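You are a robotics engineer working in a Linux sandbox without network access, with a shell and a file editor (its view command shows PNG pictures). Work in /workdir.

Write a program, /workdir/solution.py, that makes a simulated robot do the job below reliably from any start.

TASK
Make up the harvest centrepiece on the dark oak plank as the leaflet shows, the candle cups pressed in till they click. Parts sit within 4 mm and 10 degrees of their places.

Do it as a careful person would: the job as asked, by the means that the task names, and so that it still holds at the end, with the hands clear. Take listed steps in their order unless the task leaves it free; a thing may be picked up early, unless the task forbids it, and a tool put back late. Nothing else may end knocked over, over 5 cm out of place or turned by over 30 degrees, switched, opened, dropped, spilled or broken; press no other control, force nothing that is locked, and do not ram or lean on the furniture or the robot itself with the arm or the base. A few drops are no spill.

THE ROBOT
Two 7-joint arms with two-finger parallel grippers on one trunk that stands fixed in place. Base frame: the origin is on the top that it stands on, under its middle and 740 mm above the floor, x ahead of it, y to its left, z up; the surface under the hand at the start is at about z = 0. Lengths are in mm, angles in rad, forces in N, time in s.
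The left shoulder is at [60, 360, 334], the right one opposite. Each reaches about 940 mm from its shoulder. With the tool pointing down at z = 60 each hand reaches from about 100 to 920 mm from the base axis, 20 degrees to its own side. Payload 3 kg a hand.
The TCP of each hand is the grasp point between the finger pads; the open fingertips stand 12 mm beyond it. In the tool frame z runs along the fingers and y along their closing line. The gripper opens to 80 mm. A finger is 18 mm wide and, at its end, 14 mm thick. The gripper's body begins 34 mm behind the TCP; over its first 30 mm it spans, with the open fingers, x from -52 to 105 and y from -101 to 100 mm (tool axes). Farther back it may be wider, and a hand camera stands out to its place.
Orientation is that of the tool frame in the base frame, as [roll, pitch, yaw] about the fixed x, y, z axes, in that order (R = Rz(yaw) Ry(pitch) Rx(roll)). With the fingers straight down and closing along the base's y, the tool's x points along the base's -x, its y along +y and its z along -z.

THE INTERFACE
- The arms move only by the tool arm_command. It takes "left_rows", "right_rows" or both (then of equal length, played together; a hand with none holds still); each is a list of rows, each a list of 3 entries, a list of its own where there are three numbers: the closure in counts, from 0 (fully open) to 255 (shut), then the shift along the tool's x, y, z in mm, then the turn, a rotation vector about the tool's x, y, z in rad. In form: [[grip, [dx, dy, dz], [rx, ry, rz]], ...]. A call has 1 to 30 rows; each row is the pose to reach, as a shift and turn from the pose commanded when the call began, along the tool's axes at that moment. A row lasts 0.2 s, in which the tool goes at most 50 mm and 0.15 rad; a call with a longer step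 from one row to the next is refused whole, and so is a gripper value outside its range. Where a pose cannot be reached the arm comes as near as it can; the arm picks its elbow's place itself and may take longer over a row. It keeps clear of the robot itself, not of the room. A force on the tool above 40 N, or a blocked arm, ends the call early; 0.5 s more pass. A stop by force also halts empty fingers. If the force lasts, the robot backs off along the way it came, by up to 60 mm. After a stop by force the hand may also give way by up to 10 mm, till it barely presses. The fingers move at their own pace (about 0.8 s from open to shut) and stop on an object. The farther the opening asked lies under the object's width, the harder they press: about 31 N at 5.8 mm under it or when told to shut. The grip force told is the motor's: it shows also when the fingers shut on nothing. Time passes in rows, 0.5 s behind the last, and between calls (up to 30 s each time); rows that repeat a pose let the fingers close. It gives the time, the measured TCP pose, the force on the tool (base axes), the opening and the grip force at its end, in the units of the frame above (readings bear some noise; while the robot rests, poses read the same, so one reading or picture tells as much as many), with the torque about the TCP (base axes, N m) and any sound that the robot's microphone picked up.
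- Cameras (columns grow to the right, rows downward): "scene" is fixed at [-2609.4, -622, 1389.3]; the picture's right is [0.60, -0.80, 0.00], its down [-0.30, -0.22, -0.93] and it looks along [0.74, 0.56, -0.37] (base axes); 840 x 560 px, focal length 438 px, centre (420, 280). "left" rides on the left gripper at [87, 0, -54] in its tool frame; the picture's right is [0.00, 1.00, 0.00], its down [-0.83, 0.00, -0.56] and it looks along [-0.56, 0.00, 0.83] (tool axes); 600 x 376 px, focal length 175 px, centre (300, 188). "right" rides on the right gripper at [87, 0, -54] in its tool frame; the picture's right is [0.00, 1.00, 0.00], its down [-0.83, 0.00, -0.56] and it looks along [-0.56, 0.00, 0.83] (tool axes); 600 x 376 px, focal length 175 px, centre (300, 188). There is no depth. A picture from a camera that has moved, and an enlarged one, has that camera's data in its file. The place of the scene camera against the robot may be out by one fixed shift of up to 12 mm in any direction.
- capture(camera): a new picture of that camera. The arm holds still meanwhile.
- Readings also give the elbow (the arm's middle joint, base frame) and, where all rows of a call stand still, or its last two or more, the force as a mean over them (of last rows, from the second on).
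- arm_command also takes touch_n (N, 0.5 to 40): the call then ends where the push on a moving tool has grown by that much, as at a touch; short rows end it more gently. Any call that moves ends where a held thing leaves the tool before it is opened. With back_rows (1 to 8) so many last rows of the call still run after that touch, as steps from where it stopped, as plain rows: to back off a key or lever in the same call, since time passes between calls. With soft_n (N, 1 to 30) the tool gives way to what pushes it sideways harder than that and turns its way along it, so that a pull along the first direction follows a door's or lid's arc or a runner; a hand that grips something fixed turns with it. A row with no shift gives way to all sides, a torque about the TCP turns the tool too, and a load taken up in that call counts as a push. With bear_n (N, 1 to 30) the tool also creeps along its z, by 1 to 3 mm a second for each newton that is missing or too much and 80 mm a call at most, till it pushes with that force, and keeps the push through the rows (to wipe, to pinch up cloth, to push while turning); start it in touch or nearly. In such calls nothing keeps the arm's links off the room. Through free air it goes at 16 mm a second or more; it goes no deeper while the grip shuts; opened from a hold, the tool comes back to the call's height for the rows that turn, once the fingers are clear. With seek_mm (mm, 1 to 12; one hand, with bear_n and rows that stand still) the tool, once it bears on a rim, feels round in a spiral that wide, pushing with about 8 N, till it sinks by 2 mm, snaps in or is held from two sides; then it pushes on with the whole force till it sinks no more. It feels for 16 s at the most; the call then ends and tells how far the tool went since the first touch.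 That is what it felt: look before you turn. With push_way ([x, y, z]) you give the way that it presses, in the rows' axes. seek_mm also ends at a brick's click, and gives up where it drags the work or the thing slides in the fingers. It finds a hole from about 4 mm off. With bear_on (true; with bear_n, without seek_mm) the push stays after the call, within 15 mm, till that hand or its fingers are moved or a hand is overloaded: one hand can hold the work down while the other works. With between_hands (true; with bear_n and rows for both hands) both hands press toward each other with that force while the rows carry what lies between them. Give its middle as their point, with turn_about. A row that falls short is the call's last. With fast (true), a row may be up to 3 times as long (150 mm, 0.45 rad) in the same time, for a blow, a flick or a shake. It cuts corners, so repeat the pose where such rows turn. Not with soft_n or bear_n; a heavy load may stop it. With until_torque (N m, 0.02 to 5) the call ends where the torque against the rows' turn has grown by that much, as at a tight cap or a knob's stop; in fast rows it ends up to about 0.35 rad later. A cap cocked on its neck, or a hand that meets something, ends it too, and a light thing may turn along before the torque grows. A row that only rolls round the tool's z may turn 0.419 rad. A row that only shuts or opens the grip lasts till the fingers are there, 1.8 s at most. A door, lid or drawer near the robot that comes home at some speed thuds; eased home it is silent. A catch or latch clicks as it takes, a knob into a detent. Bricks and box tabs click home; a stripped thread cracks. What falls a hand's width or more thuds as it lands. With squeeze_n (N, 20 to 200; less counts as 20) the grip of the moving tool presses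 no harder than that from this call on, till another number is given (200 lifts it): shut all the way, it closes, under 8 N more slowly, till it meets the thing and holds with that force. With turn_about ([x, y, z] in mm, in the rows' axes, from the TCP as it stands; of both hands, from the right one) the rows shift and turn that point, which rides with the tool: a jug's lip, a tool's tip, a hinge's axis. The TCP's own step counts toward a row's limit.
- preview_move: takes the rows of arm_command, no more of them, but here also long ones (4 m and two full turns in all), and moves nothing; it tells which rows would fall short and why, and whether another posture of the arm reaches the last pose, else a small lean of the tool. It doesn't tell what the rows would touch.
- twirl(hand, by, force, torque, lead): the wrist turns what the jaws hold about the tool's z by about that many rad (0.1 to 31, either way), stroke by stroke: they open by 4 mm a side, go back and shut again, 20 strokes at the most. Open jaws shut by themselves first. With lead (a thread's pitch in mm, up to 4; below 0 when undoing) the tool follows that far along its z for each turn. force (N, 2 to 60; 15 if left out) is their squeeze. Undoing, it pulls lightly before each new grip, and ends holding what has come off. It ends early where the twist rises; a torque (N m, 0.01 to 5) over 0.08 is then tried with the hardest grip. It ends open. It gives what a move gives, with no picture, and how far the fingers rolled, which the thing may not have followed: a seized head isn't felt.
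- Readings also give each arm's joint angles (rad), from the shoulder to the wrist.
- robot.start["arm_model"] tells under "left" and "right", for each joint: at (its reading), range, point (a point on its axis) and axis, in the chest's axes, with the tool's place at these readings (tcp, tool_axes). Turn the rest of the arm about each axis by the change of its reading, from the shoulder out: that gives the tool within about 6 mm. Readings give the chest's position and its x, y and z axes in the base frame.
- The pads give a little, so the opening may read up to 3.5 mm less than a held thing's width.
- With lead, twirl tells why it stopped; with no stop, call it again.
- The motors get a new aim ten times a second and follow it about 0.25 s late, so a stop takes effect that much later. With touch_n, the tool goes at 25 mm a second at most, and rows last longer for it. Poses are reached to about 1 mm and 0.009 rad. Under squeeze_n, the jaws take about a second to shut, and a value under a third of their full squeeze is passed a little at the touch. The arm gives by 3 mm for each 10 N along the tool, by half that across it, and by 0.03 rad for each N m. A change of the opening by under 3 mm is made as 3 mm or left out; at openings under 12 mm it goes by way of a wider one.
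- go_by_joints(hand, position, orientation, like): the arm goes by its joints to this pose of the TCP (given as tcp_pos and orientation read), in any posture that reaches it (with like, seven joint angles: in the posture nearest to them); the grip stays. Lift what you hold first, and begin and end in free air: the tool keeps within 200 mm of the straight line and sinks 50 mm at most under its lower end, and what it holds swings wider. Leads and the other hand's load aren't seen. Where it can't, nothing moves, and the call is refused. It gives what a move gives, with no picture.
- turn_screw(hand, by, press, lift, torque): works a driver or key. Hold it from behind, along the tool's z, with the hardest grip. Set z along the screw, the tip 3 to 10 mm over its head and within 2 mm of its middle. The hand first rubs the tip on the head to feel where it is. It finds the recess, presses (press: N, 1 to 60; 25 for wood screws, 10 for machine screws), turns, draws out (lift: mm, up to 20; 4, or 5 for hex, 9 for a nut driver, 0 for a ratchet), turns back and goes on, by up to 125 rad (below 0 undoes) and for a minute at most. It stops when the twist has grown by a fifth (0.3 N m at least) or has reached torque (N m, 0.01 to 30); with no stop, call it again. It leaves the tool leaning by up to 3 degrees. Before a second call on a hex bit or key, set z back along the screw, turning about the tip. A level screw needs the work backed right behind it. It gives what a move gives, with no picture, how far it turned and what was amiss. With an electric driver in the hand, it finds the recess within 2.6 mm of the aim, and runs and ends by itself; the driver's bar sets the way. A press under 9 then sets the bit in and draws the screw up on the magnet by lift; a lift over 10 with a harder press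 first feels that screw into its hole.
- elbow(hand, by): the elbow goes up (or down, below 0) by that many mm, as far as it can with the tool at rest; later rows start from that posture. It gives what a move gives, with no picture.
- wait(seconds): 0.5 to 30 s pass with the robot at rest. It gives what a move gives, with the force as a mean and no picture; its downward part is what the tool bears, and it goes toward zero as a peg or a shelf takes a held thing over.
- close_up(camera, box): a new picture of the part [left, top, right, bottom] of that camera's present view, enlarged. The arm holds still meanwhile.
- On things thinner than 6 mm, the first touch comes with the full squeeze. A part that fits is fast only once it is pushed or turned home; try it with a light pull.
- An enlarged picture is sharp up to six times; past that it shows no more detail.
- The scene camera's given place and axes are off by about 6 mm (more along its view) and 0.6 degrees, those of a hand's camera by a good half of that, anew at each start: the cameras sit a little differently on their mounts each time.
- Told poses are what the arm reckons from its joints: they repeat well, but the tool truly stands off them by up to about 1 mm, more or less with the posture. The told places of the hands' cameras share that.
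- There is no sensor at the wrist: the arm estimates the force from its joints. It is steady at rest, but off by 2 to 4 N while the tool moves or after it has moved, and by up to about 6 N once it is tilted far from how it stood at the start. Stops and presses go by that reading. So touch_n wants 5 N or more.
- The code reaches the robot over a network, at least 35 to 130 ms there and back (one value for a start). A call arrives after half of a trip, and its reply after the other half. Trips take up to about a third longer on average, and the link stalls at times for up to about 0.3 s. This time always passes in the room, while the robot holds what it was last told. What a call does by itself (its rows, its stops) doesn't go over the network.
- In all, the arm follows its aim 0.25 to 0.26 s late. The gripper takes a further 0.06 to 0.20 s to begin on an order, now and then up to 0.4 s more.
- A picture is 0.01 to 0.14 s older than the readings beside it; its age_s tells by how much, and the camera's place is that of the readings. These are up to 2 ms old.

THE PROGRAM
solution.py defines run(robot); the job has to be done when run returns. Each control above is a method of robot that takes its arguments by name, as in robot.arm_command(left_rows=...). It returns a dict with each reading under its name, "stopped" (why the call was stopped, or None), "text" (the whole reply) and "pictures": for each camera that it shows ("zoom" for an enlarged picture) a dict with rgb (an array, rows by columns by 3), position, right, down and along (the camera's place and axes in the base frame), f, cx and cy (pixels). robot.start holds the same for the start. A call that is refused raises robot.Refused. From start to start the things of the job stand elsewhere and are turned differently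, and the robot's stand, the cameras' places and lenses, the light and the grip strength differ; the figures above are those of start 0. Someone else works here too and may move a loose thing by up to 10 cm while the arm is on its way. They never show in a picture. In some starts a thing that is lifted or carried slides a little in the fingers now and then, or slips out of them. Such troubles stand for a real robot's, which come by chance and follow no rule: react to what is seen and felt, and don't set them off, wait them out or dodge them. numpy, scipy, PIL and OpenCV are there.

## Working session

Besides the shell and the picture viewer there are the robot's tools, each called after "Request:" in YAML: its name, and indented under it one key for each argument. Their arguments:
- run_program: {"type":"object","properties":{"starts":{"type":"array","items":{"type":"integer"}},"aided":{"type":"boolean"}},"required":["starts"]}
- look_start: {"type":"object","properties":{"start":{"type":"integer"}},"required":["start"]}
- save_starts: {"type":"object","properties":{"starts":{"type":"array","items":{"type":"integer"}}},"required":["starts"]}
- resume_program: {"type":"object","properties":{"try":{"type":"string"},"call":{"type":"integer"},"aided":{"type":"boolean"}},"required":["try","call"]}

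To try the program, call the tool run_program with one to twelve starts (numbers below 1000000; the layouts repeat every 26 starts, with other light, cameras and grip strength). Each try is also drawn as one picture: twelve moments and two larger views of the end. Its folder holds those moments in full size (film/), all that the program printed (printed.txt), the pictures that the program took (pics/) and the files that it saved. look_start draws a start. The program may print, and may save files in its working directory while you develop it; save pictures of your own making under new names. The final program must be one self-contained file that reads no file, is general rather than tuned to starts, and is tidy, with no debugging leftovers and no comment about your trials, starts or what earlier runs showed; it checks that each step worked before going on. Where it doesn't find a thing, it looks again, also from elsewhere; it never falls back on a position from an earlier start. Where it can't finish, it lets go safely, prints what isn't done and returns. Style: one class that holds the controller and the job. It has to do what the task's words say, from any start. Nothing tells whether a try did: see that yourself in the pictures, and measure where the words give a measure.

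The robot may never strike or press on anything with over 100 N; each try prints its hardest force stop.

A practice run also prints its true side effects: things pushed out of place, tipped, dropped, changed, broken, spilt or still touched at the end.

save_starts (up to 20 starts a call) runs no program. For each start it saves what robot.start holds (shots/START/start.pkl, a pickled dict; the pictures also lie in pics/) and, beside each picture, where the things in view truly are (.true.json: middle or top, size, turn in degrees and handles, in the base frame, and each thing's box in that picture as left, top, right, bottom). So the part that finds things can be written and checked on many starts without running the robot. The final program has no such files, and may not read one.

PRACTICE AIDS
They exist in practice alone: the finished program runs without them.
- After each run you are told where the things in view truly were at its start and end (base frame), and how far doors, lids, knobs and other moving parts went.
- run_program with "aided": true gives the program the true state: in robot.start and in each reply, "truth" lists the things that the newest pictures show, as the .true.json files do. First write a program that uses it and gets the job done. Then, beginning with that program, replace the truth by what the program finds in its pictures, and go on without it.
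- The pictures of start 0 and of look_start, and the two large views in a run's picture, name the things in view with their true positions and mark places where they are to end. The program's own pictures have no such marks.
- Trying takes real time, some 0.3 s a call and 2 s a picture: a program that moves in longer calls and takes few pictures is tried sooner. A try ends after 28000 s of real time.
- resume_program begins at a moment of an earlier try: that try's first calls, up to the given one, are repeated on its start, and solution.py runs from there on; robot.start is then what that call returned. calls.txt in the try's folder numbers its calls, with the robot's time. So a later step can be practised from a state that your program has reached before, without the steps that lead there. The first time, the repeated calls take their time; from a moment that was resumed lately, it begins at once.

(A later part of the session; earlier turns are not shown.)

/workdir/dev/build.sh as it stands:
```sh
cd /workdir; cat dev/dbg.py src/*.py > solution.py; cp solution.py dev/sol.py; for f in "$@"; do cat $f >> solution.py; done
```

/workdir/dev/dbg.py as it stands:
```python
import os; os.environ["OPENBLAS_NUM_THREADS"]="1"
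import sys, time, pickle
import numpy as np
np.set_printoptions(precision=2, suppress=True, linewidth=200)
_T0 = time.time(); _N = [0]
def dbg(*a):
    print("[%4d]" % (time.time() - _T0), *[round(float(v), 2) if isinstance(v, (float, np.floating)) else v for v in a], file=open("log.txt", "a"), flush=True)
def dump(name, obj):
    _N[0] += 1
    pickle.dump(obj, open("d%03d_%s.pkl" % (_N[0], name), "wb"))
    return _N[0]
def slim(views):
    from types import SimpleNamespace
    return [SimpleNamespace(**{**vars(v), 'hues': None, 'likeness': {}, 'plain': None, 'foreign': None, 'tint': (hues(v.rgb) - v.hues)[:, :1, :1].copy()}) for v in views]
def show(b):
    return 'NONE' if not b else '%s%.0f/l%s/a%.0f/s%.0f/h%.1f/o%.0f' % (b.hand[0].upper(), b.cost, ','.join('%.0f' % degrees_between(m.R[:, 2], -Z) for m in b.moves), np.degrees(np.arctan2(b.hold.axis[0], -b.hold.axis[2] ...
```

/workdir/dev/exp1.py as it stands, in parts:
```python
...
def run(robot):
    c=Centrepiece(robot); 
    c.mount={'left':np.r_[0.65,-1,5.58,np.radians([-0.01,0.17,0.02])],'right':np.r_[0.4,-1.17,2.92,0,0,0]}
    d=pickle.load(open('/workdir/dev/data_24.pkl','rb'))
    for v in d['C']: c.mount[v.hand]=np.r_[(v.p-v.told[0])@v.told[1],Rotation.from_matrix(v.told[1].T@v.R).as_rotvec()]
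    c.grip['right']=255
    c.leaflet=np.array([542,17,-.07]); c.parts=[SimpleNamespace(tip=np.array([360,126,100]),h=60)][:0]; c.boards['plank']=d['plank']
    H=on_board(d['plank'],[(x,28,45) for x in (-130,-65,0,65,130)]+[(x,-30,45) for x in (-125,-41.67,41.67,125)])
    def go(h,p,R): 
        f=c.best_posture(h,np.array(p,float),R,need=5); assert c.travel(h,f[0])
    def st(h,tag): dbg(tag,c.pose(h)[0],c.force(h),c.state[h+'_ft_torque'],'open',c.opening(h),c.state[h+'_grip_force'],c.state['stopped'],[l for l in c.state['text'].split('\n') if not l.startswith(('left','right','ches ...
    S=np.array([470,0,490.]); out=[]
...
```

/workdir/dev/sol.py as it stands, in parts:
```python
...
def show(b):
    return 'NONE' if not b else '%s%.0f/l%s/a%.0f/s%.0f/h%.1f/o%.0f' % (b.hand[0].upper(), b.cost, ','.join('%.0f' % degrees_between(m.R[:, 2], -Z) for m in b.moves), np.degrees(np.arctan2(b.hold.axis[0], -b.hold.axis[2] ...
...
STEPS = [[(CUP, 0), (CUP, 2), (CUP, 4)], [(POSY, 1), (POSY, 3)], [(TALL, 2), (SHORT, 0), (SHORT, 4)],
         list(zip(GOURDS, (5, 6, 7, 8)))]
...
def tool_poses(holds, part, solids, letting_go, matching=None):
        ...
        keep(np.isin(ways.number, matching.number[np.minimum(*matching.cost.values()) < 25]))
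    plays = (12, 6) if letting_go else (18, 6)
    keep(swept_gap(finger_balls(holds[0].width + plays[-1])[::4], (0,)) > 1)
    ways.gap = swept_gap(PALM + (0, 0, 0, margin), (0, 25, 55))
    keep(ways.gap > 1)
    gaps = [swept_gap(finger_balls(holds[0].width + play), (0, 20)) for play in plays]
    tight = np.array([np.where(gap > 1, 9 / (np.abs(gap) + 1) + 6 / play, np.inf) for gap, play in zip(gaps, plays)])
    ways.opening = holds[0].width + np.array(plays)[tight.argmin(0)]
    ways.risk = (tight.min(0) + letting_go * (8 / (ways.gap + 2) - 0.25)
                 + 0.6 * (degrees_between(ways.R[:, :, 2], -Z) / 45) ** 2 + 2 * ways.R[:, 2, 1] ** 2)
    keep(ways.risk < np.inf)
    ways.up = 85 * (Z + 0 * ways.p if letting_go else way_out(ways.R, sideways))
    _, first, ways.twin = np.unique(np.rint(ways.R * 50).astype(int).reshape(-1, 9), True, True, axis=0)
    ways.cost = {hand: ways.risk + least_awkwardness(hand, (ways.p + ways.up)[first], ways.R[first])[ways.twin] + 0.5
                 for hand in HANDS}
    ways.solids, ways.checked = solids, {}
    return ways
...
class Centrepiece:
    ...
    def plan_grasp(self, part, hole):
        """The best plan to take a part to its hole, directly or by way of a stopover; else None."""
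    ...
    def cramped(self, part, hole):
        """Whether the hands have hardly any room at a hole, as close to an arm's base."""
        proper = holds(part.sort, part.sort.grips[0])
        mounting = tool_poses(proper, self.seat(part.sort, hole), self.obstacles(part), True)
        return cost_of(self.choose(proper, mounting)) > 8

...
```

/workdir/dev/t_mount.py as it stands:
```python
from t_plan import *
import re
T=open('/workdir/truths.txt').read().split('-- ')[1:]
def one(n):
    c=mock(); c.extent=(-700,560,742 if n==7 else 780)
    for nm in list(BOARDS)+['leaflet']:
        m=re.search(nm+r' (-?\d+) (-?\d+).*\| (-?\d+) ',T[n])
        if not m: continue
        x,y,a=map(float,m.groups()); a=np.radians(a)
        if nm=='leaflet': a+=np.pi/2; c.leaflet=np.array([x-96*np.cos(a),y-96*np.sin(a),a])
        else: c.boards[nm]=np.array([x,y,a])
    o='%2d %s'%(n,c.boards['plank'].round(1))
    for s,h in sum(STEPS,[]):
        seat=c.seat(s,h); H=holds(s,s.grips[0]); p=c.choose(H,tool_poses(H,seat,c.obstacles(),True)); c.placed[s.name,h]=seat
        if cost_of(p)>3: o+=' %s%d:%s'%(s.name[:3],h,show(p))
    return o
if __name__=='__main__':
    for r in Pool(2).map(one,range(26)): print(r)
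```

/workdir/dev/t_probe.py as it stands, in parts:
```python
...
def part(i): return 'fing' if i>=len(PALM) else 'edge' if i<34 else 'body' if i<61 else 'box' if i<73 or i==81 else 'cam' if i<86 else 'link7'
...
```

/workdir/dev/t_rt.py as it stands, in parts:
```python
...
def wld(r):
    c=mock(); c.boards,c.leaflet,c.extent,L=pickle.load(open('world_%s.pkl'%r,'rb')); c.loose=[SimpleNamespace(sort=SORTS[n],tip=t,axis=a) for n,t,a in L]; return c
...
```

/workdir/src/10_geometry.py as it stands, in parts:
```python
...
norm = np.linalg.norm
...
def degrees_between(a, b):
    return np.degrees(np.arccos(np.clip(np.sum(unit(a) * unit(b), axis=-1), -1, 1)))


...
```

```bash
cd /workdir && cat > /tmp/e.py <<'EOF'
import sys; sys.path.insert(0,'/workdir/dev'); from ed import *
sub('''(8 / (ways.gap + 2) - 0.25)''','''(14 / (ways.gap + 2) - 0.4)''')
sub('''mounting)) > 8''','''mounting)) > 7''')
EOF
python3 /tmp/e.py && sh dev/build.sh && cd dev && python3 t_mount.py | cut -c1-150 | grep -v "\]$" | head -30; cat > t_plan2.py <<'EOF'
from t_rt import *
def go(f):
    c=wld(f[6:-4]); o=f[6:-4]; t0=time.time()
    for s,h in sum(STEPS,[]):
        seat=c.seat(s,h); part=min([p for p in c.loose if p.sort is s],key=lambda p:norm(p.tip-seat.tip))
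        t1=time.time(); g=c.plan_grasp(part,h)
        if not g or not g.direct or g.cost>9: o+=' %s%.0f:%s%s(%.0fs)'%(s.name[:3],degrees_between(part.axis,Z),'' if not g or g.direct else '>',show(g),time.time()-t1)
        c.loose=[p for p in c.loose if p is not part]; c.placed[s.name,h]=seat
    return o+' %.0fs'%(time.time()-t0)
if __name__=='__main__':
    for r in Pool(2).map(go,sorted(glob.glob('world_*.pkl'))): print(r)
EOF
python3 t_plan2.py
```

```text
 0 [ 310.  -100.    -1.6] ora6:L4/l16/a-16/s0/h1.1/o12/w47 str8:L4/l16/a-16/s0/h0.6/o12/w46
 1 [292.  -54.   -2.6] ora6:L4/l24/a-24/s0/h0.6/o12/w47 str8:L3/l8/a-8/s0/h0.1/o12/w46
 2 [296.  224.   -1.6] whi5:R7/l0/a0/s0/h0.1/o12/w46 ora6:R4/l24/a-24/s0/h0.6/o12/w47
 3 [324.  -87.   -1.6] ora6:L3/l16/a-16/s0/h1.1/o12/w47 str8:L3/l16/a-16/s0/h0.6/o12/w46
 4 [309.  193.   -2.3] whi5:L3/l24/a-24/s0/h0.6/o12/w46 ora6:R5/l16/a-16/s0/h0.6/o12/w47 gre7:R4/l24/a-24/s0/h0.1/o12/w44
 5 [291.  160.   -2.6] whi5:L3/l24/a-24/s0/h0.6/o12/w46 ora6:R5/l16/a-16/s0/h1.1/o12/w47 str8:R4/l24/a24/s0/h0.6/o12/w46
 6 [306.  195.   -1.6] whi5:R5/l16/a-16/s0/h0.6/o12/w46 ora6:R4/l24/a-24/s0/h0.6/o12/w47
 7 [260.  -50.   -1.6] whi5:R4/l16/a-16/s0/h0.6/o12/w46 ora6:R4/l0/a0/s0/h0.6/o12/w47 gre7:L3/l40/a40/s0/h0.1/o12/w44 str8:L4/l16/a-16/s0/h0.6/o12/w46
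 8 [386.  -29.   -1.6] hea3:R3/l48/a48/s0/h0.1/o12/w15 whi5:R4/l24/a-24/s0/h0.6/o12/w46 ora6:R3/l16/a-16/s0/h0.6/o12/w47 str8:L4/l8/a-8/s0/h0.1/o12/w4
 9 [329.  157.   -1.6] whi5:R3/l24/a-24/s0/h0.6/o12/w46 ora6:R4/l24/a-24/s0/h0.6/o12/w47
10 [ 248.  -129.     0.3] whi5:L9/l0/a0/s0/h0.0/o12/w46 ora6:L3/l24/a-24/s0/h0.6/o12/w47
11 [266.  161.   -1.4] whi5:NONE ora6:R4/l24/a-24/s0/h0.6/o12/w47
12 [182.  165.    0.1] hea1:L3/l48/a48/s0/h0.1/o12/w15 whi5:R8/l16/a-16/s0/h0.1/o12/w46 ora6:R4/l24/a-24/s0/h0.6/o12/w47
13 [306.   97.   -1.6] whi5:R3/l24/a-24/s0/h0.6/o12/w46 ora6:R4/l24/a-24/s0/h0.6/o12/w47
14 [345.  101.   -1.4] hea1:L3/l48/a48/s0/h0.1/o12/w15 ora6:R4/l24/a-24/s0/h0.6/o12/w47 str8:R3/l24/a-24/s0/h0.6/o12/w46
15 [314.  170.   -1.6] whi5:R3/l24/a-24/s0/h0.6/o12/w46 ora6:R4/l24/a-24/s0/h0.6/o12/w47
16 [239.   98.    1.4] ora6:L3/l24/a-24/s0/h0.6/o12/w47
17 [310.  100.   -1.6] whi5:R3/l24/a-24/s0/h0.6/o12/w46 ora6:R4/l24/a-24/s0/h0.6/o12/w47
18 [321.  130.   -1.5] whi5:R3/l24/a-24/s0/h0.6/o12/w46 ora6:R3/l24/a-24/s0/h0.6/o12/w47
19 [259.  180.    1.6] ora6:R3/l24/a-24/s0/h0.6/o12/w47
20 [250.  205.    0.1] whi5:R3/l16/a-16/s0/h0.6/o12/w46 ora6:R3/l24/a-24/s0/h0.6/o12/w47
22 [246.  105.    2.9] whi5:L3/l24/a-24/s0/h0.6/o12/w46 ora6:R3/l24/a-24/s0/h0.6/o12/w47 str8:R4/l16/a-16/s0/h0.6/o12/w46
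23 [ 269.  -200.     1.8] ora6:R3/l32/a-32/s0/h1.1/o12/w47
24 [332.  126.   -1.6] whi5:R3/l24/a-24/s0/h0.6/o12/w46 ora6:R4/l24/a-24/s0/h0.6/o12/w47
25 [286. -39.  -3.] ora6:L3/l24/a-24/s0/h0.6/o12/w47 str8:L6/l0/a0/s0/h0.1/o12/w46
025_12 hea85:>L14/l15,13/a96/s0/h1.1/o6/w15(3s) whi4:R11/l16,16/a-16/s0/h0.1/o18/w46(2s) 28s
025_26 hea85:>R8/l3,5/a88/s0/h0.6/o18/w15(2s) gre132:>R14/l9,36/a-128/s0/h0.0/o18/w44(4s) 29s
025_27 hea86:NONE(1s) gre149:>R15/l60,35/a-128/s20/h2.0/o18/w44(5s) 29s
025_28 hea86:>L14/l20,21/a-104/s0/h1.1/o6/w15(2s) whi6:>L25/l21,41/a-16/s0/h0.0/o18/w46(26s) gre146:>R13/l29,60/a120/s0/h0.6/o18/w44(3s) 52s
025_30 hea84:NONE(0s) gre142:>R13/l49,36/a-96/s0/h0.1/o18/w44(4s) 26s
025_31 hea83:>L9/l3,3/a-80/s0/h0.1/o18/w15(3s) gre147:>L17/l25,60/a152/s0/h1.1/o18/w44(6s) 31s
025_36 can150:>R35/l22,24/a128/s0/h4.6/o18/w12(6s) hea85:>R10/l3,5/a88/s0/h0.6/o18/w15(2s) whi141:>R21/l56,32/a-88/s20/h1.0/o18/w46(10s) ora22:L11/l22,0/a0/s0/h0.1/o6/w47(2s) gre146:>R9/l35,53/a112/s0/h0.1/o18/w44(2s) 37s
025_37 hea82:NONE(1s) whi140:NONE(7s) gre144:>R11/l56,29/a-88/s0/h0.0/o18/w44(3s) 29s
025_39 gre147:>R13/l22,35/a-128/s-20/h0.8/o18/w44(7s) 29s
025_48 hea83:>L9/l13,13/a96/s0/h0.6/o18/w15(2s) hea83:>R15/l10,20/a80/s0/h1.1/o18/w15(2s) gre129:>L15/l18,56/a120/s38/h3.5/o18/w44(4s) 29s
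```

```bash
cd /workdir && wc -l src/*.py && cat src/60_job.py
```

```text
  242 src/10_geometry.py
  116 src/20_things.py
  143 src/25_camera.py
  128 src/30_vision.py
  124 src/32_parts.py
  118 src/35_grasp.py
  216 src/40_motion.py
  258 src/50_look.py
  460 src/60_job.py
 1805 total
    # ------------------------------------------------------------ planning

    def seat(self, sort, hole):
        return upright(sort, (*on_board(self.boards["plank"], HOLES[hole])[:2], sort.seat))

    def roominess(self, points, without):
        """How well the hands can work at points: away from other things, the bench's edges and the arms' bases."""
        (x, y, _), (right, left, _) = points.T, self.extent
        gaps = [distance_to(body, points) for body in self.obstacles(without)[1:]]
        near_bases = sum(np.maximum(320 - norm((points - shoulder(hand))[:, :2], axis=1), 0) for hand in HANDS)
        return np.minimum(np.min(gaps + [x - 40, y - right - 40, left - y - 40], 0), 120) - 0.4 * near_bases

    def free_spots(self, near, without=None):
        """Roomy places on the bench, those near a point first."""
        right, left, depth = self.extent
        points = grid(np.arange(150, depth - 160, 15), np.arange(right + 130, left - 130, 15), 20).reshape(-1, 3)
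        worth = self.roominess(points, without) - 0.12 * norm(points - near, axis=1)
        worth -= 150 * sum(norm(points - used, axis=1) < 90 for used in self.stopovers)
        worth[clearance(np.insert(points, 3, 45, 1)[:, None], self.obstacles(without)[1:]) < 0] = -np.inf
        for _ in range(5):
            if worth.max() > -np.inf:
                spot = points[worth.argmax()]
                worth[norm(points - spot, axis=1) < 150] = -np.inf
                yield spot * (1, 1, 0)

    def choose(self, holds, *stages):
        """The best hand and hold, with a move for each stage's tool poses; else None.

        The cheapest poses are checked for the whole arm, and priced anew, till the cheapest are all checked."""
        own = np.array([hold.cost for hold in holds])
        for _ in range(500):
            totals = {hand: own + sum(cheapest(ways, hand, len(holds)) for ways in stages) for hand in HANDS}
            hand = self.holder() or min(HANDS, key=lambda hand: totals[hand].min())
            number = totals[hand].argmin()
            if totals[hand][number] > 40:
                break
            picks = [(ways, np.where(ways.number == number, ways.cost[hand], np.inf).argmin()) for ways in stages]
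            unchecked = [(ways, k) for ways, k in picks if (hand, k) not in ways.checked]
            if not unchecked:
                return SimpleNamespace(hand=hand, hold=holds[number], cost=totals[hand][number], direct=True,
                                       moves=[ways.checked[hand, k] for ways, k in picks])
            ways, k = unchecked[-1]
            move = self.best_posture(hand, ways.p[k] + ways.up[k], ways.R[k], -ways.up[k], 5, ways.solids)
            twins = ways.twin == ways.twin[k]
            ways.cost[hand][twins] = ways.risk[twins] + (move.cost if move else np.inf)
            ways.cost[hand][k] -= 1
            ways.checked[hand, k] = move and SimpleNamespace(**vars(move), p=ways.p[k], R=ways.R[k],
                                                             up=unit(ways.up[k]), opening=ways.opening[k])
        return None

    def plan_stopover(self, sort, hole, options, stages, part=None, height=0):
        """The best plan to lay a part down so that it can be taken from there to its hole; else None."""
        seat, solids, proper = self.seat(sort, hole), self.obstacles(part), holds(sort, sort.grips[0])
        mounting = tool_poses(proper, seat, solids, True)
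        best = None
        for tilt in resting_tilts(sort):
            for tried, spot in enumerate(self.free_spots(seat.tip, part)):
                for rest in resting_poses(sort, spot + height * Z, tilt):
                    plan = self.choose(options, *stages, tool_poses(options, rest, solids, True, *stages))
                    if plan and plan.cost + 6 < cost_of(best):
                        onward = self.choose(proper, tool_poses(proper, rest, solids, False, mounting), mounting)
                        plan.direct, plan.cost = False, plan.cost + min(cost_of(onward), 20) + 3
                        best = min(best, plan, key=cost_of)
                if cost_of(best) < 15 + 4 * tried:
                    return best
                if tried and not best:
                    break
        return best

    def plan_grasp(self, part, hole):
        """The best plan to take a part to its hole, directly or by way of a stopover; else None."""
        solids, seat = self.obstacles(part), self.seat(part.sort, hole)
        best = None
        for rank, grip in enumerate(part.sort.grips):
            options = holds(part.sort, grip)
            taking = tool_poses(options, part, solids, False)
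            if cost_of(best) > 16 and self.choose(options, taking):
                plan = self.choose(options, taking, tool_poses(options, seat, solids, True, taking))
                dbg("direct", rank, show(plan))  #DBG
                best = min(best, plan, key=cost_of)
                if cost_of(best) > 13:
                    plan = self.plan_stopover(part.sort, hole, options, [taking], part)
                    dbg("stopover", rank, show(plan))  #DBG
                    best = min(best, plan, key=cost_of)
        return best

    def plan_nudge(self, part):
        """A way to push a part that lies too near something into the open; else None."""
        others, balls = self.obstacles(part)[1:], part_balls(part)
        lowest = part_points(part.sort, part.tip, part.axis)[:, 2].min()
        middle = np.append(balls[:, :2].mean(0), max(lowest, 0) + 4)
        edges = [place[2] + k * np.pi / 2 for place in (*self.boards.values(), self.leaflet) for k in range(4)]
        lengths, options = np.arange(0, 241, 20), []
        for heading in (*np.radians(np.arange(0, 360, 15)), *edges):
            way, side, _ = rot(2, heading).T
            gaps = clearance(carried(balls, np.outer(lengths, way), np.eye(3)), others, 30)
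            free = lengths[np.cumprod(gaps > min(gaps[0], 0) - 3) > 0]
            gains = np.diff(self.roominess(middle + np.outer(free, way), part)).cumsum() - 0.2 * free[1:]
            if free[-1] >= 60 and gains[2] > -35:
                for aside, opening in itertools.product(range(-16, 17, 8), (0, 0.35 * part.sort.length)):
                    cost = abs(aside) / 3 + 3 * (not opening) - gains[2:].max() / 5 + self.random.uniform(0, 2)
                    options += pushes(part_solids(part), others, middle + aside * side, free[:5][-1] * way, opening, cost)
        return self.easiest(options, others)

    def plan_slide(self, hole):
        """A way to push the plank's end with that hole back, the plank turning a little as it slides; else None."""
        place, end = self.boards["plank"], np.sign(HOLES[hole, 0])
        plank = [board_solid("plank", place)] + [body for part in self.placed.values() for body in part_solids(part)]
        others = [body for body in self.obstacles()[1:] if distance_to(plank[0], body.centre * (1, 1, 0)) > 1]
        back, xs, options = rot(2, place[2]) @ Y, np.linspace(-170, 170, 50), []
        rear = on_board(place, np.outer(xs, X) + (0, 62, 20))
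        for aside in end * np.arange(0, 61, 10):
            swept = rear + np.multiply.outer(np.outer(np.arange(2, 37, 2), 1 + xs * aside / PLANK_SPREAD ** 2), back)
            way = 2 * np.cumprod(clearance(np.insert(swept, 3, 3, 2), others) > 0).sum()
            at_fingers, at_hole = way * (1 + np.array([aside, HOLES[hole, 0]]) * aside / PLANK_SPREAD ** 2)
            if at_hole > 12:
                options += pushes(plank, others, on_board(place, (aside, -60, 14)), min(at_fingers, 42) * back, 0,
                                  -at_hole / 2)
        return self.easiest(options, others + plank)

    def easiest(self, options, solids):
        """The best of these pushes that an arm can make, with that arm's posture above it; else None."""
        best = None
        for push, hand in itertools.product(sorted(options, key=cost_of), HANDS):
            if push.cost + 5 < cost_of(best):
                posture = self.best_posture(hand, push.p + 85 * Z, push.R, -85 * Z, 5, solids)
                if cost_of(posture) < 8 and push.cost + 3 * posture.cost < cost_of(best):
                    best = SimpleNamespace(**vars(push) | vars(posture) | {"cost": push.cost + 3 * posture.cost})
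        return best

    def cramped(self, part, hole):
        """Whether the hands have hardly any room at a hole, as close to an arm's base."""
        proper = holds(part.sort, part.sort.grips[0])
        mounting = tool_poses(proper, self.seat(part.sort, hole), self.obstacles(part), True)
        return cost_of(self.choose(proper, mounting)) > 7

    # ------------------------------------------------------------ handling

    def go(self, posture):
        if not self.travel(posture.hand, posture.q):
            raise Setback(f"the {posture.hand} arm finds no way")

    def holder(self):
        return next((hand for hand in HANDS if self.held[hand]), None)

    def in_hand(self, hand):
        return moved(self.held[hand], *self.pose(hand))

    def pick_up(self, part, hold, grasp):
        hand, sort, up = grasp.hand, part.sort, grasp.up
        self.set_jaws(hand, grasp.opening, squeeze_n=20 if sort.family in ("gourd", "posy") else 30)
        self.go(grasp)
        self.shift(hand, grasp.p + 60 * up - self.pose(hand)[0], step=8)
        view = self.picture_of(hand, middle_of(part), 60)
        aside, fit = offset_in(view, part)
        dbg("  check", view.n, aside, fit)  #DBG
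        if aside > 8 or fit < 0.1:
            self.failed[hand].append((grasp.p + 85 * up, grasp.R))
            raise Setback(f"the {sort.name} is not where it was")
        if self.home_in(hand, grasp.p + 55 * up, grasp.R, 0.6) and self.feel_to(hand, grasp.p, 2.5):
            if not self.state["stopped"]:
                self.home_in(hand, grasp.p, grasp.R, 0.8)
            self.set_jaws(hand, 0, rest=3)
        dbg("  shut", self.opening(hand), self.state[hand + "_grip_force"], self.pose(hand)[0] - grasp.p, self.force(hand))  #DBG
        if not min(0.72 * hold.width, hold.width - 3.2) < self.opening(hand) < hold.width + 4:
            self.failed[hand].append((grasp.p + 85 * up, grasp.R))
            self.set_jaws(hand, grasp.opening + 6, rest=2)
            self.shift(hand, grasp.p + 85 * up - self.pose(hand)[0], step=8)
            raise Setback(f"the fingers didn't get round the {sort.name}")
        self.loose = [other for other in self.loose if other is not part]
        self.held[hand] = hold
        self.shift(hand, 30 * Z, step=5)
        self.shift(hand, 60 * Z, step=12)
        self.check_hold(hand)

    def shove(self, move, force):
        """Push something along the bench with the fingers, no harder than that."""
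        hand = move.hand
        dbg("shove", hand, move.p, move.shift)  #DBG
        self.in_doubt = True
        self.set_jaws(hand, move.opening)
        self.go(move)
        if self.feel_to(hand, move.p, 3):
            self.shift(hand, move.shift, step=2.5, touch_n=force)
            dbg("shoved", self.pose(hand)[0] - move.p, self.force(hand))  #DBG
            self.shift(hand, -8 * unit(move.shift))
        self.shift(hand, 90 * Z, step=12)
        self.set_jaws(hand, 80)

    def let_go(self, hand, opening):
        """Open the fingers and draw them clear; gives the part as it was left."""
        part = self.in_hand(hand)
        self.set_jaws(hand, opening, rest=2)
        self.held[hand] = None
        self.shift(hand, -45 * self.pose(hand)[1][:, 2], step=8)
        self.shift(hand, 50 * Z)
        return part

    def lay_down(self, move):
        """Lay the held part on a free place of the bench, from where it can be taken anew."""
        self.go(move)
        self.set_down(move.hand, move.opening)

    def set_down(self, hand, opening):
        """Lower the held part till it touches, and leave it there."""
        part = self.in_hand(hand)
        height = part_points(part.sort, part.tip, part.axis)[:, 2].min()
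        if self.feel_to(hand, self.pose(hand)[0] + (10 - height) * Z, 4):
            self.shift(hand, -10 * Z, step=0.6, touch_n=5)
        self.check_hold(hand)
        dbg("laid", self.in_hand(hand).tip, degrees_between(self.in_hand(hand).axis, Z), self.force(hand))  #DBG
        self.loose.append(self.let_go(hand, opening))
        self.stopovers.append(middle_of(self.loose[-1]))

    def put_aside(self, hand, hole):
        """Lay down a held part that cannot go into its hole as it is."""
        hold = self.held[hand]
        self.park(OTHER[hand])
        self.shift(hand, Z * np.clip(120 - self.in_hand(hand).tip[2], 0, 60), step=8)
        self.check_hold(hand)
        for height in (0, 6, 14):
            plan = self.plan_stopover(hold.sort, hole, [hold], [], height=height)
            if plan:
                self.lay_down(plan.moves[0])
                return
        raise Setback(f"the {hold.sort.name} can be neither mounted nor laid down as it is held")

    def measure_hold(self, hand, marks=()):
        """With the other hand's camera, see how the part sits in the fingers; tell whether that could be done.

        The marks are holes of the plank to be seen along with it, which tie the plank to the same pictures."""
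        part = self.in_hand(hand)
        sort = part.sort
        points = np.vstack([part.tip + np.outer((0, 6, 12, 20, min(sort.middle, 50)), part.axis), *marks])
        views = self.look_around(OTHER[hand], points, 35, 2, (42, 30, 54) if sort.family == "candle" else (24, 35, 46))
        self.check_hold(hand)
        if len(views) < 2 or (marks and not self.anchor(views)):
            dbg("NO MEASURE", len(views))  #DBG
            return False
        if sort.family == "candle":
            views.append(self.picture_of(hand, points[:5], 30))
        p, R = self.pose(hand)

        def doubt(tip, axis):
            slide = tip - part.tip + (axis - part.axis) * (part.axis @ (p - part.tip))
            aside = (tip + axis * (axis @ (p - tip)) - p) @ R[:, 1]
            return (5 * max(abs(aside) - 2, 0) + 10 * max(norm(slide) - 12, 0) + 0.3 * norm(tip - part.tip)
                    + 0.3 * degrees_between(axis, part.axis))

        rough, fine = (matcher(sort, views, middle_of(part), detail, self.alike(part)) for detail in (0.9, 0.25))
        found = max((refine(sort, rough, middle_of(part), turn(R[:, 1] * swing) @ part.axis, spread, 10, doubt)
                     for swing, spread in ((0, 2), (0, 6), (0.4, 4), (-0.4, 4))), key=lambda pose: pose.score)
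        found = refine(sort, fine, middle_of(found), found.axis, 0.8, 14, doubt)
        dbg("measured", sort.name, R.T @ (found.tip - part.tip), degrees_between(found.axis, part.axis), "fit", found.fit, "open", self.opening(hand), "sep", round(degrees_between(views[0].p - part.tip, views[1].p - part.tip)), dump("hold", (slim(views), found)))  #DBG
        if not all(tip_shows(view, found) for view in views[:2]):
            dbg("NO TIP")  #DBG
            return False
        vars(self.held[hand]).update(vars(seen_from(found, p, R)))
        return True

    def measure_in_the_open(self, hand):
        """Hold the part up between the arms to measure the hold there, and look at the plank's holes."""
        hold = self.held[hand]
        self.park(OTHER[hand])
        self.shift(hand, 45 * Z)
        for spot in self.free_spots(np.array([330, -60 * SIDE[hand], 0])):
            plan = self.choose([hold], tool_poses([hold], upright(hold.sort, spot + 70 * Z), self.obstacles(), True))
            if plan and self.travel(hand, plan.moves[0].q) and self.measure_hold(hand):
                break
            self.park(OTHER[hand])
        holes = on_board(self.boards["plank"], HOLES)[self.free_holes()] + 3 * Z
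        for watcher in (OTHER[hand], hand):
            if self.park(OTHER[hand]) and self.anchor(self.look_around(watcher, holes, 20, 1, (60, 75, 45))):
                return
        raise Setback("the plank is not where it was")

    def pose_over(self, hand, hole, height):
        """The nearest tool pose that has the held part upright, its tip so high over the hole's mouth."""
        part, R = self.in_hand(hand), self.pose(hand)[1]
        R = Rotation.align_vectors([Z], [part.axis])[0].as_matrix() @ R
        tip = (*self.seat(part.sort, hole).tip[:2], part.sort.mouth + height)
        return tip - R @ self.held[hand].tip, R

    def can_right(self, hand, hole):
        """Whether a small turn sets the held part upright, with room for the gripper all the way down."""
        sort = self.held[hand].sort
        p, R = self.pose_over(hand, hole, sort.seat - sort.mouth)
        gap = clearance(carried(PALM, p + np.outer((0, 25, 50), Z), R), self.obstacles()).min()
        return gap > -1 and degrees_between(self.in_hand(hand).axis, Z) < 12

    def bring_over(self, hand, hole):
        """Carry the held part to just above its hole; gives the move, or None if this hold allows none."""
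        hold = self.held[hand]
        for _ in range(4):
            self.park(OTHER[hand])
            plan = self.choose([hold], tool_poses([hold], self.seat(hold.sort, hole), self.obstacles(), True))
            dbg("over", show(plan), plan and plan.moves[0].q)  #DBG
            if plan and self.travel(hand, plan.moves[0].q):
                lower = self.pose(hand)[0] + Z * (hold.sort.mouth + 22 - self.in_hand(hand).tip[2])
                if not self.feel_to(hand, lower, 4):
                    self.shift(hand, 20 * Z)
                self.check_hold(hand)
                return plan.moves[0]
        return None

    def push_home(self, hand, hole, aside):
        """Lower the part into its hole; tell whether it went in, or else draw it back.

        A cup is pressed till it clicks. The others fit loosely and are frail: they sink the last bit by themselves."""
        sort = self.held[hand].sort
        p, R = self.pose_over(hand, hole, 4)
        self.home_in(hand, p + aside, R)
        idle = self.force(hand)
        dbg("  aligned", self.pose(hand)[0] - p - aside, self.force(hand))  #DBG
        self.shift(hand, -Z * (2 + sort.mouth - sort.seat), step=0.8, touch_n=5)
        sounds = str(self.state.get("heard"))
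        self.state = self.robot.wait(seconds=0.5)
        for _ in range(40):
            self.check_hold(hand)
            sounds += str(self.state.get("heard"))
            level, push = self.in_hand(hand).tip[2], self.force(hand) - idle
            left = level - sort.seat
            dbg("  push", left, push, self.pose(hand)[0][:2] - p[:2], "snap" in sounds)  #DBG
            limit = 3.5 if sort is not CUP else 6 if level > sort.mouth - 3 else 33
            if "snap" in sounds or push[2] > limit or left < (-7 if sort is CUP else 1.3):
                break
            self.shift(hand, 0.06 * push * (1, 1, 0) - Z * (1.6 if sort is CUP else 1.2), step=0.7, rest=2)
        home = "snap" in sounds if sort is CUP else left < 8
        self.shift(hand, Z * (0.3 * max(push[2] - 1, 0) + (sort.mouth + 22 - level) * (not home)), step=3)
        return home

    def mount_part(self, hand, hole):
        """Put the held part into its hole and let go; tell whether this hold allowed it."""
        hold, holes = self.held[hand], on_board(self.boards["plank"], HOLES)
        mark = min(holes[self.free_holes()], key=lambda other: norm(other - holes[hole])) + 3 * Z
        move, misses = self.bring_over(hand, hole), 0
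        for _ in range(7):
            if not move:
                break
            tip = hold.tip
            if not self.measure_hold(hand, [mark]):
                self.measure_in_the_open(hand)
                move = self.bring_over(hand, hole)
            elif not self.can_right(hand, hole):
                self.shift(hand, 45 * Z)
                move = self.bring_over(hand, hole)
            self.park(OTHER[hand])
            if move and self.home_in(hand, *self.pose_over(hand, hole, 20), 1.5) and norm(hold.tip - tip) < 10:
                if self.push_home(hand, hole, rot(2, 2.1 * misses) @ X * 1.3 * (misses > 1)):
                    self.let_go(hand, move.opening)
                    self.placed[hold.sort.name, hole] = self.seat(hold.sort, hole)
                    self.failed, self.stopovers = {hand: [] for hand in HANDS}, []
                    return True
                misses += 1
            self.check_hold(hand)
        return False

    # ------------------------------------------------------------ the job

    def check_seat(self, sort, hole):
        """Look whether a mounted part stands at its place; if it doesn't, it is to be found and mounted anew."""
        part = self.placed[sort.name, hole]
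        points = part.tip + np.outer(np.linspace(sort.mouth - sort.seat + 5, min(sort.length, 110), 4), Z)
        views = self.look_with_either(points, 45, 2, (35, 50), part)
        if len(views) < 2:
            return
        self.anchor(views)
        part = self.placed[sort.name, hole]
        match = matcher(sort, views, middle_of(part), 0.35, self.alike(part), sort.mouth)
        found = refine(sort, match, middle_of(part), Z, 2, 14, lambda tip, axis: 4 * norm(tip - part.tip))
        dbg("verify", sort.name, middle_of(found) - middle_of(part), degrees_between(found.axis, Z), "fit", found.fit, dump("verify", (slim(views), found)))  #DBG
        off = np.abs(middle_of(found) - middle_of(part)) / (5, 5, 7 if sort is POSY else 4)
        if found.fit < 0.15 or off.max() > 1 or degrees_between(found.axis, Z) > 13:
            del self.placed[sort.name, hole]
            raise Setback(f"the {sort.name} doesn't sit at its place")

    def fetch(self, sort, hole):
        """Pick up a part of that sort, or else make more room for that: at its hole or where it lies."""
        parts = [part for part in self.loose if part.sort is sort]
        if not parts:
            raise Setback(f"no {sort.name} is to be seen")
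        part = min(parts, key=lambda part: norm(part.tip - self.seat(sort, hole).tip))
        self.examine(part)
        for hand in HANDS:
            self.park(hand)
        if not self.plank_slid and self.cramped(part, hole) and (move := self.plan_slide(hole)):
            self.shove(move, 25)
            self.plank_slid = True
        elif plan := self.plan_grasp(part, hole):
            self.pick_up(part, plan.hold, plan.moves[0])
            if not plan.direct:
                self.lay_down(plan.moves[1])
        elif move := self.plan_nudge(part):
            self.shove(move, 7)
        else:
            raise Setback(f"the fingers cannot get at the {sort.name}")

    def fit_in(self, sort, hole):
        """Bring a part to its place, or at least a step nearer to it."""
        if self.in_doubt:
            self.take_stock()
        if not self.holder():
            self.fetch(sort, hole)
        hand = self.holder()
        if hand and not self.mount_part(hand, hole):
            self.put_aside(hand, hole)
        elif hand and sort is not CUP:
            self.check_seat(sort, hole)

    def look_over(self):
        """See that all that was mounted still stands; the cups are held by their clicks."""
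        keys = [(sort, hole) for step in STEPS[1:] for sort, hole in step]
        middles = np.array([middle_of(self.placed[sort.name, hole]) for sort, hole in keys])
        views = self.look_with_either(middles + 130 * Z, 150, 2, (60, 75))
        for sort, hole in keys:
            part = self.placed[sort.name, hole]
            dbg("final", sort.name, agreement(part, showing(views, middle_of(part)), sort.mouth))  #DBG
            if agreement(part, showing(views, middle_of(part)), sort.mouth) < 0.3:
                self.check_seat(sort, hole)

    def to_do(self):
        return [(sort, hole) for step in STEPS for sort, hole in step if (sort.name, hole) not in self.placed]

    def make_up(self):
        """Mount the parts in the leaflet's order, whatever happens on the way, and take the hands clear."""
        for hand in HANDS:
            self.shift(hand, Z * max(400 - self.pose(hand)[0][2], 0), step=40)
        goes = Counter()
        while self.to_do() and max(goes.values(), default=0) < MOST_GOES:
            sort, hole = self.to_do()[0]
            dbg("=====", sort.name, hole, "t", self.state["time"], "cpu", time.process_time())  #DBG
            try:
                self.fit_in(sort, hole)
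                if not self.to_do():
                    self.look_over()
            except (Setback, self.robot.Refused) as trouble:
                print(f"Looking again: {trouble}.")
                dbg("SETBACK", trouble)  #DBG
                self.in_doubt = True
            goes.update((sort.name, hole) for sort, hole in self.to_do()[:1])
        self.wind_up()

    def wind_up(self):
        """Let go of anything still held, take both hands clear and say what isn't done."""
        hand = self.holder()
        for release in (lambda: self.put_aside(hand, self.to_do()[0][1]), lambda: self.set_down(hand, 60)):
            try:
                if self.holder():
                    release()
            except (Setback, self.robot.Refused) as trouble:
                print(f"While letting go: {trouble}.")
        for hand in HANDS:
            self.park(hand)
        if self.to_do():
            print("Not done: " + ", ".join(f"the {sort.name} in hole {hole + 1}" for sort, hole in self.to_do()) + ".")
        dbg("END", self.state["time"], "cpu", time.process_time(), self.boards.get("plank"))  #DBG


def run(robot):
    Centrepiece(robot).make_up()
```

```bash
cd /workdir && sed -i 's/return cost_of(self.choose(proper, mounting)) > 7$/return cost_of(self.choose(proper, mounting)) > 6.5/' src/60_job.py && grep -n "> 6.5" src/60_job.py && sh dev/build.sh && python3 -c "import solution" && echo ok
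```

```text
135:        return cost_of(self.choose(proper, mounting)) > 6.5
ok
```

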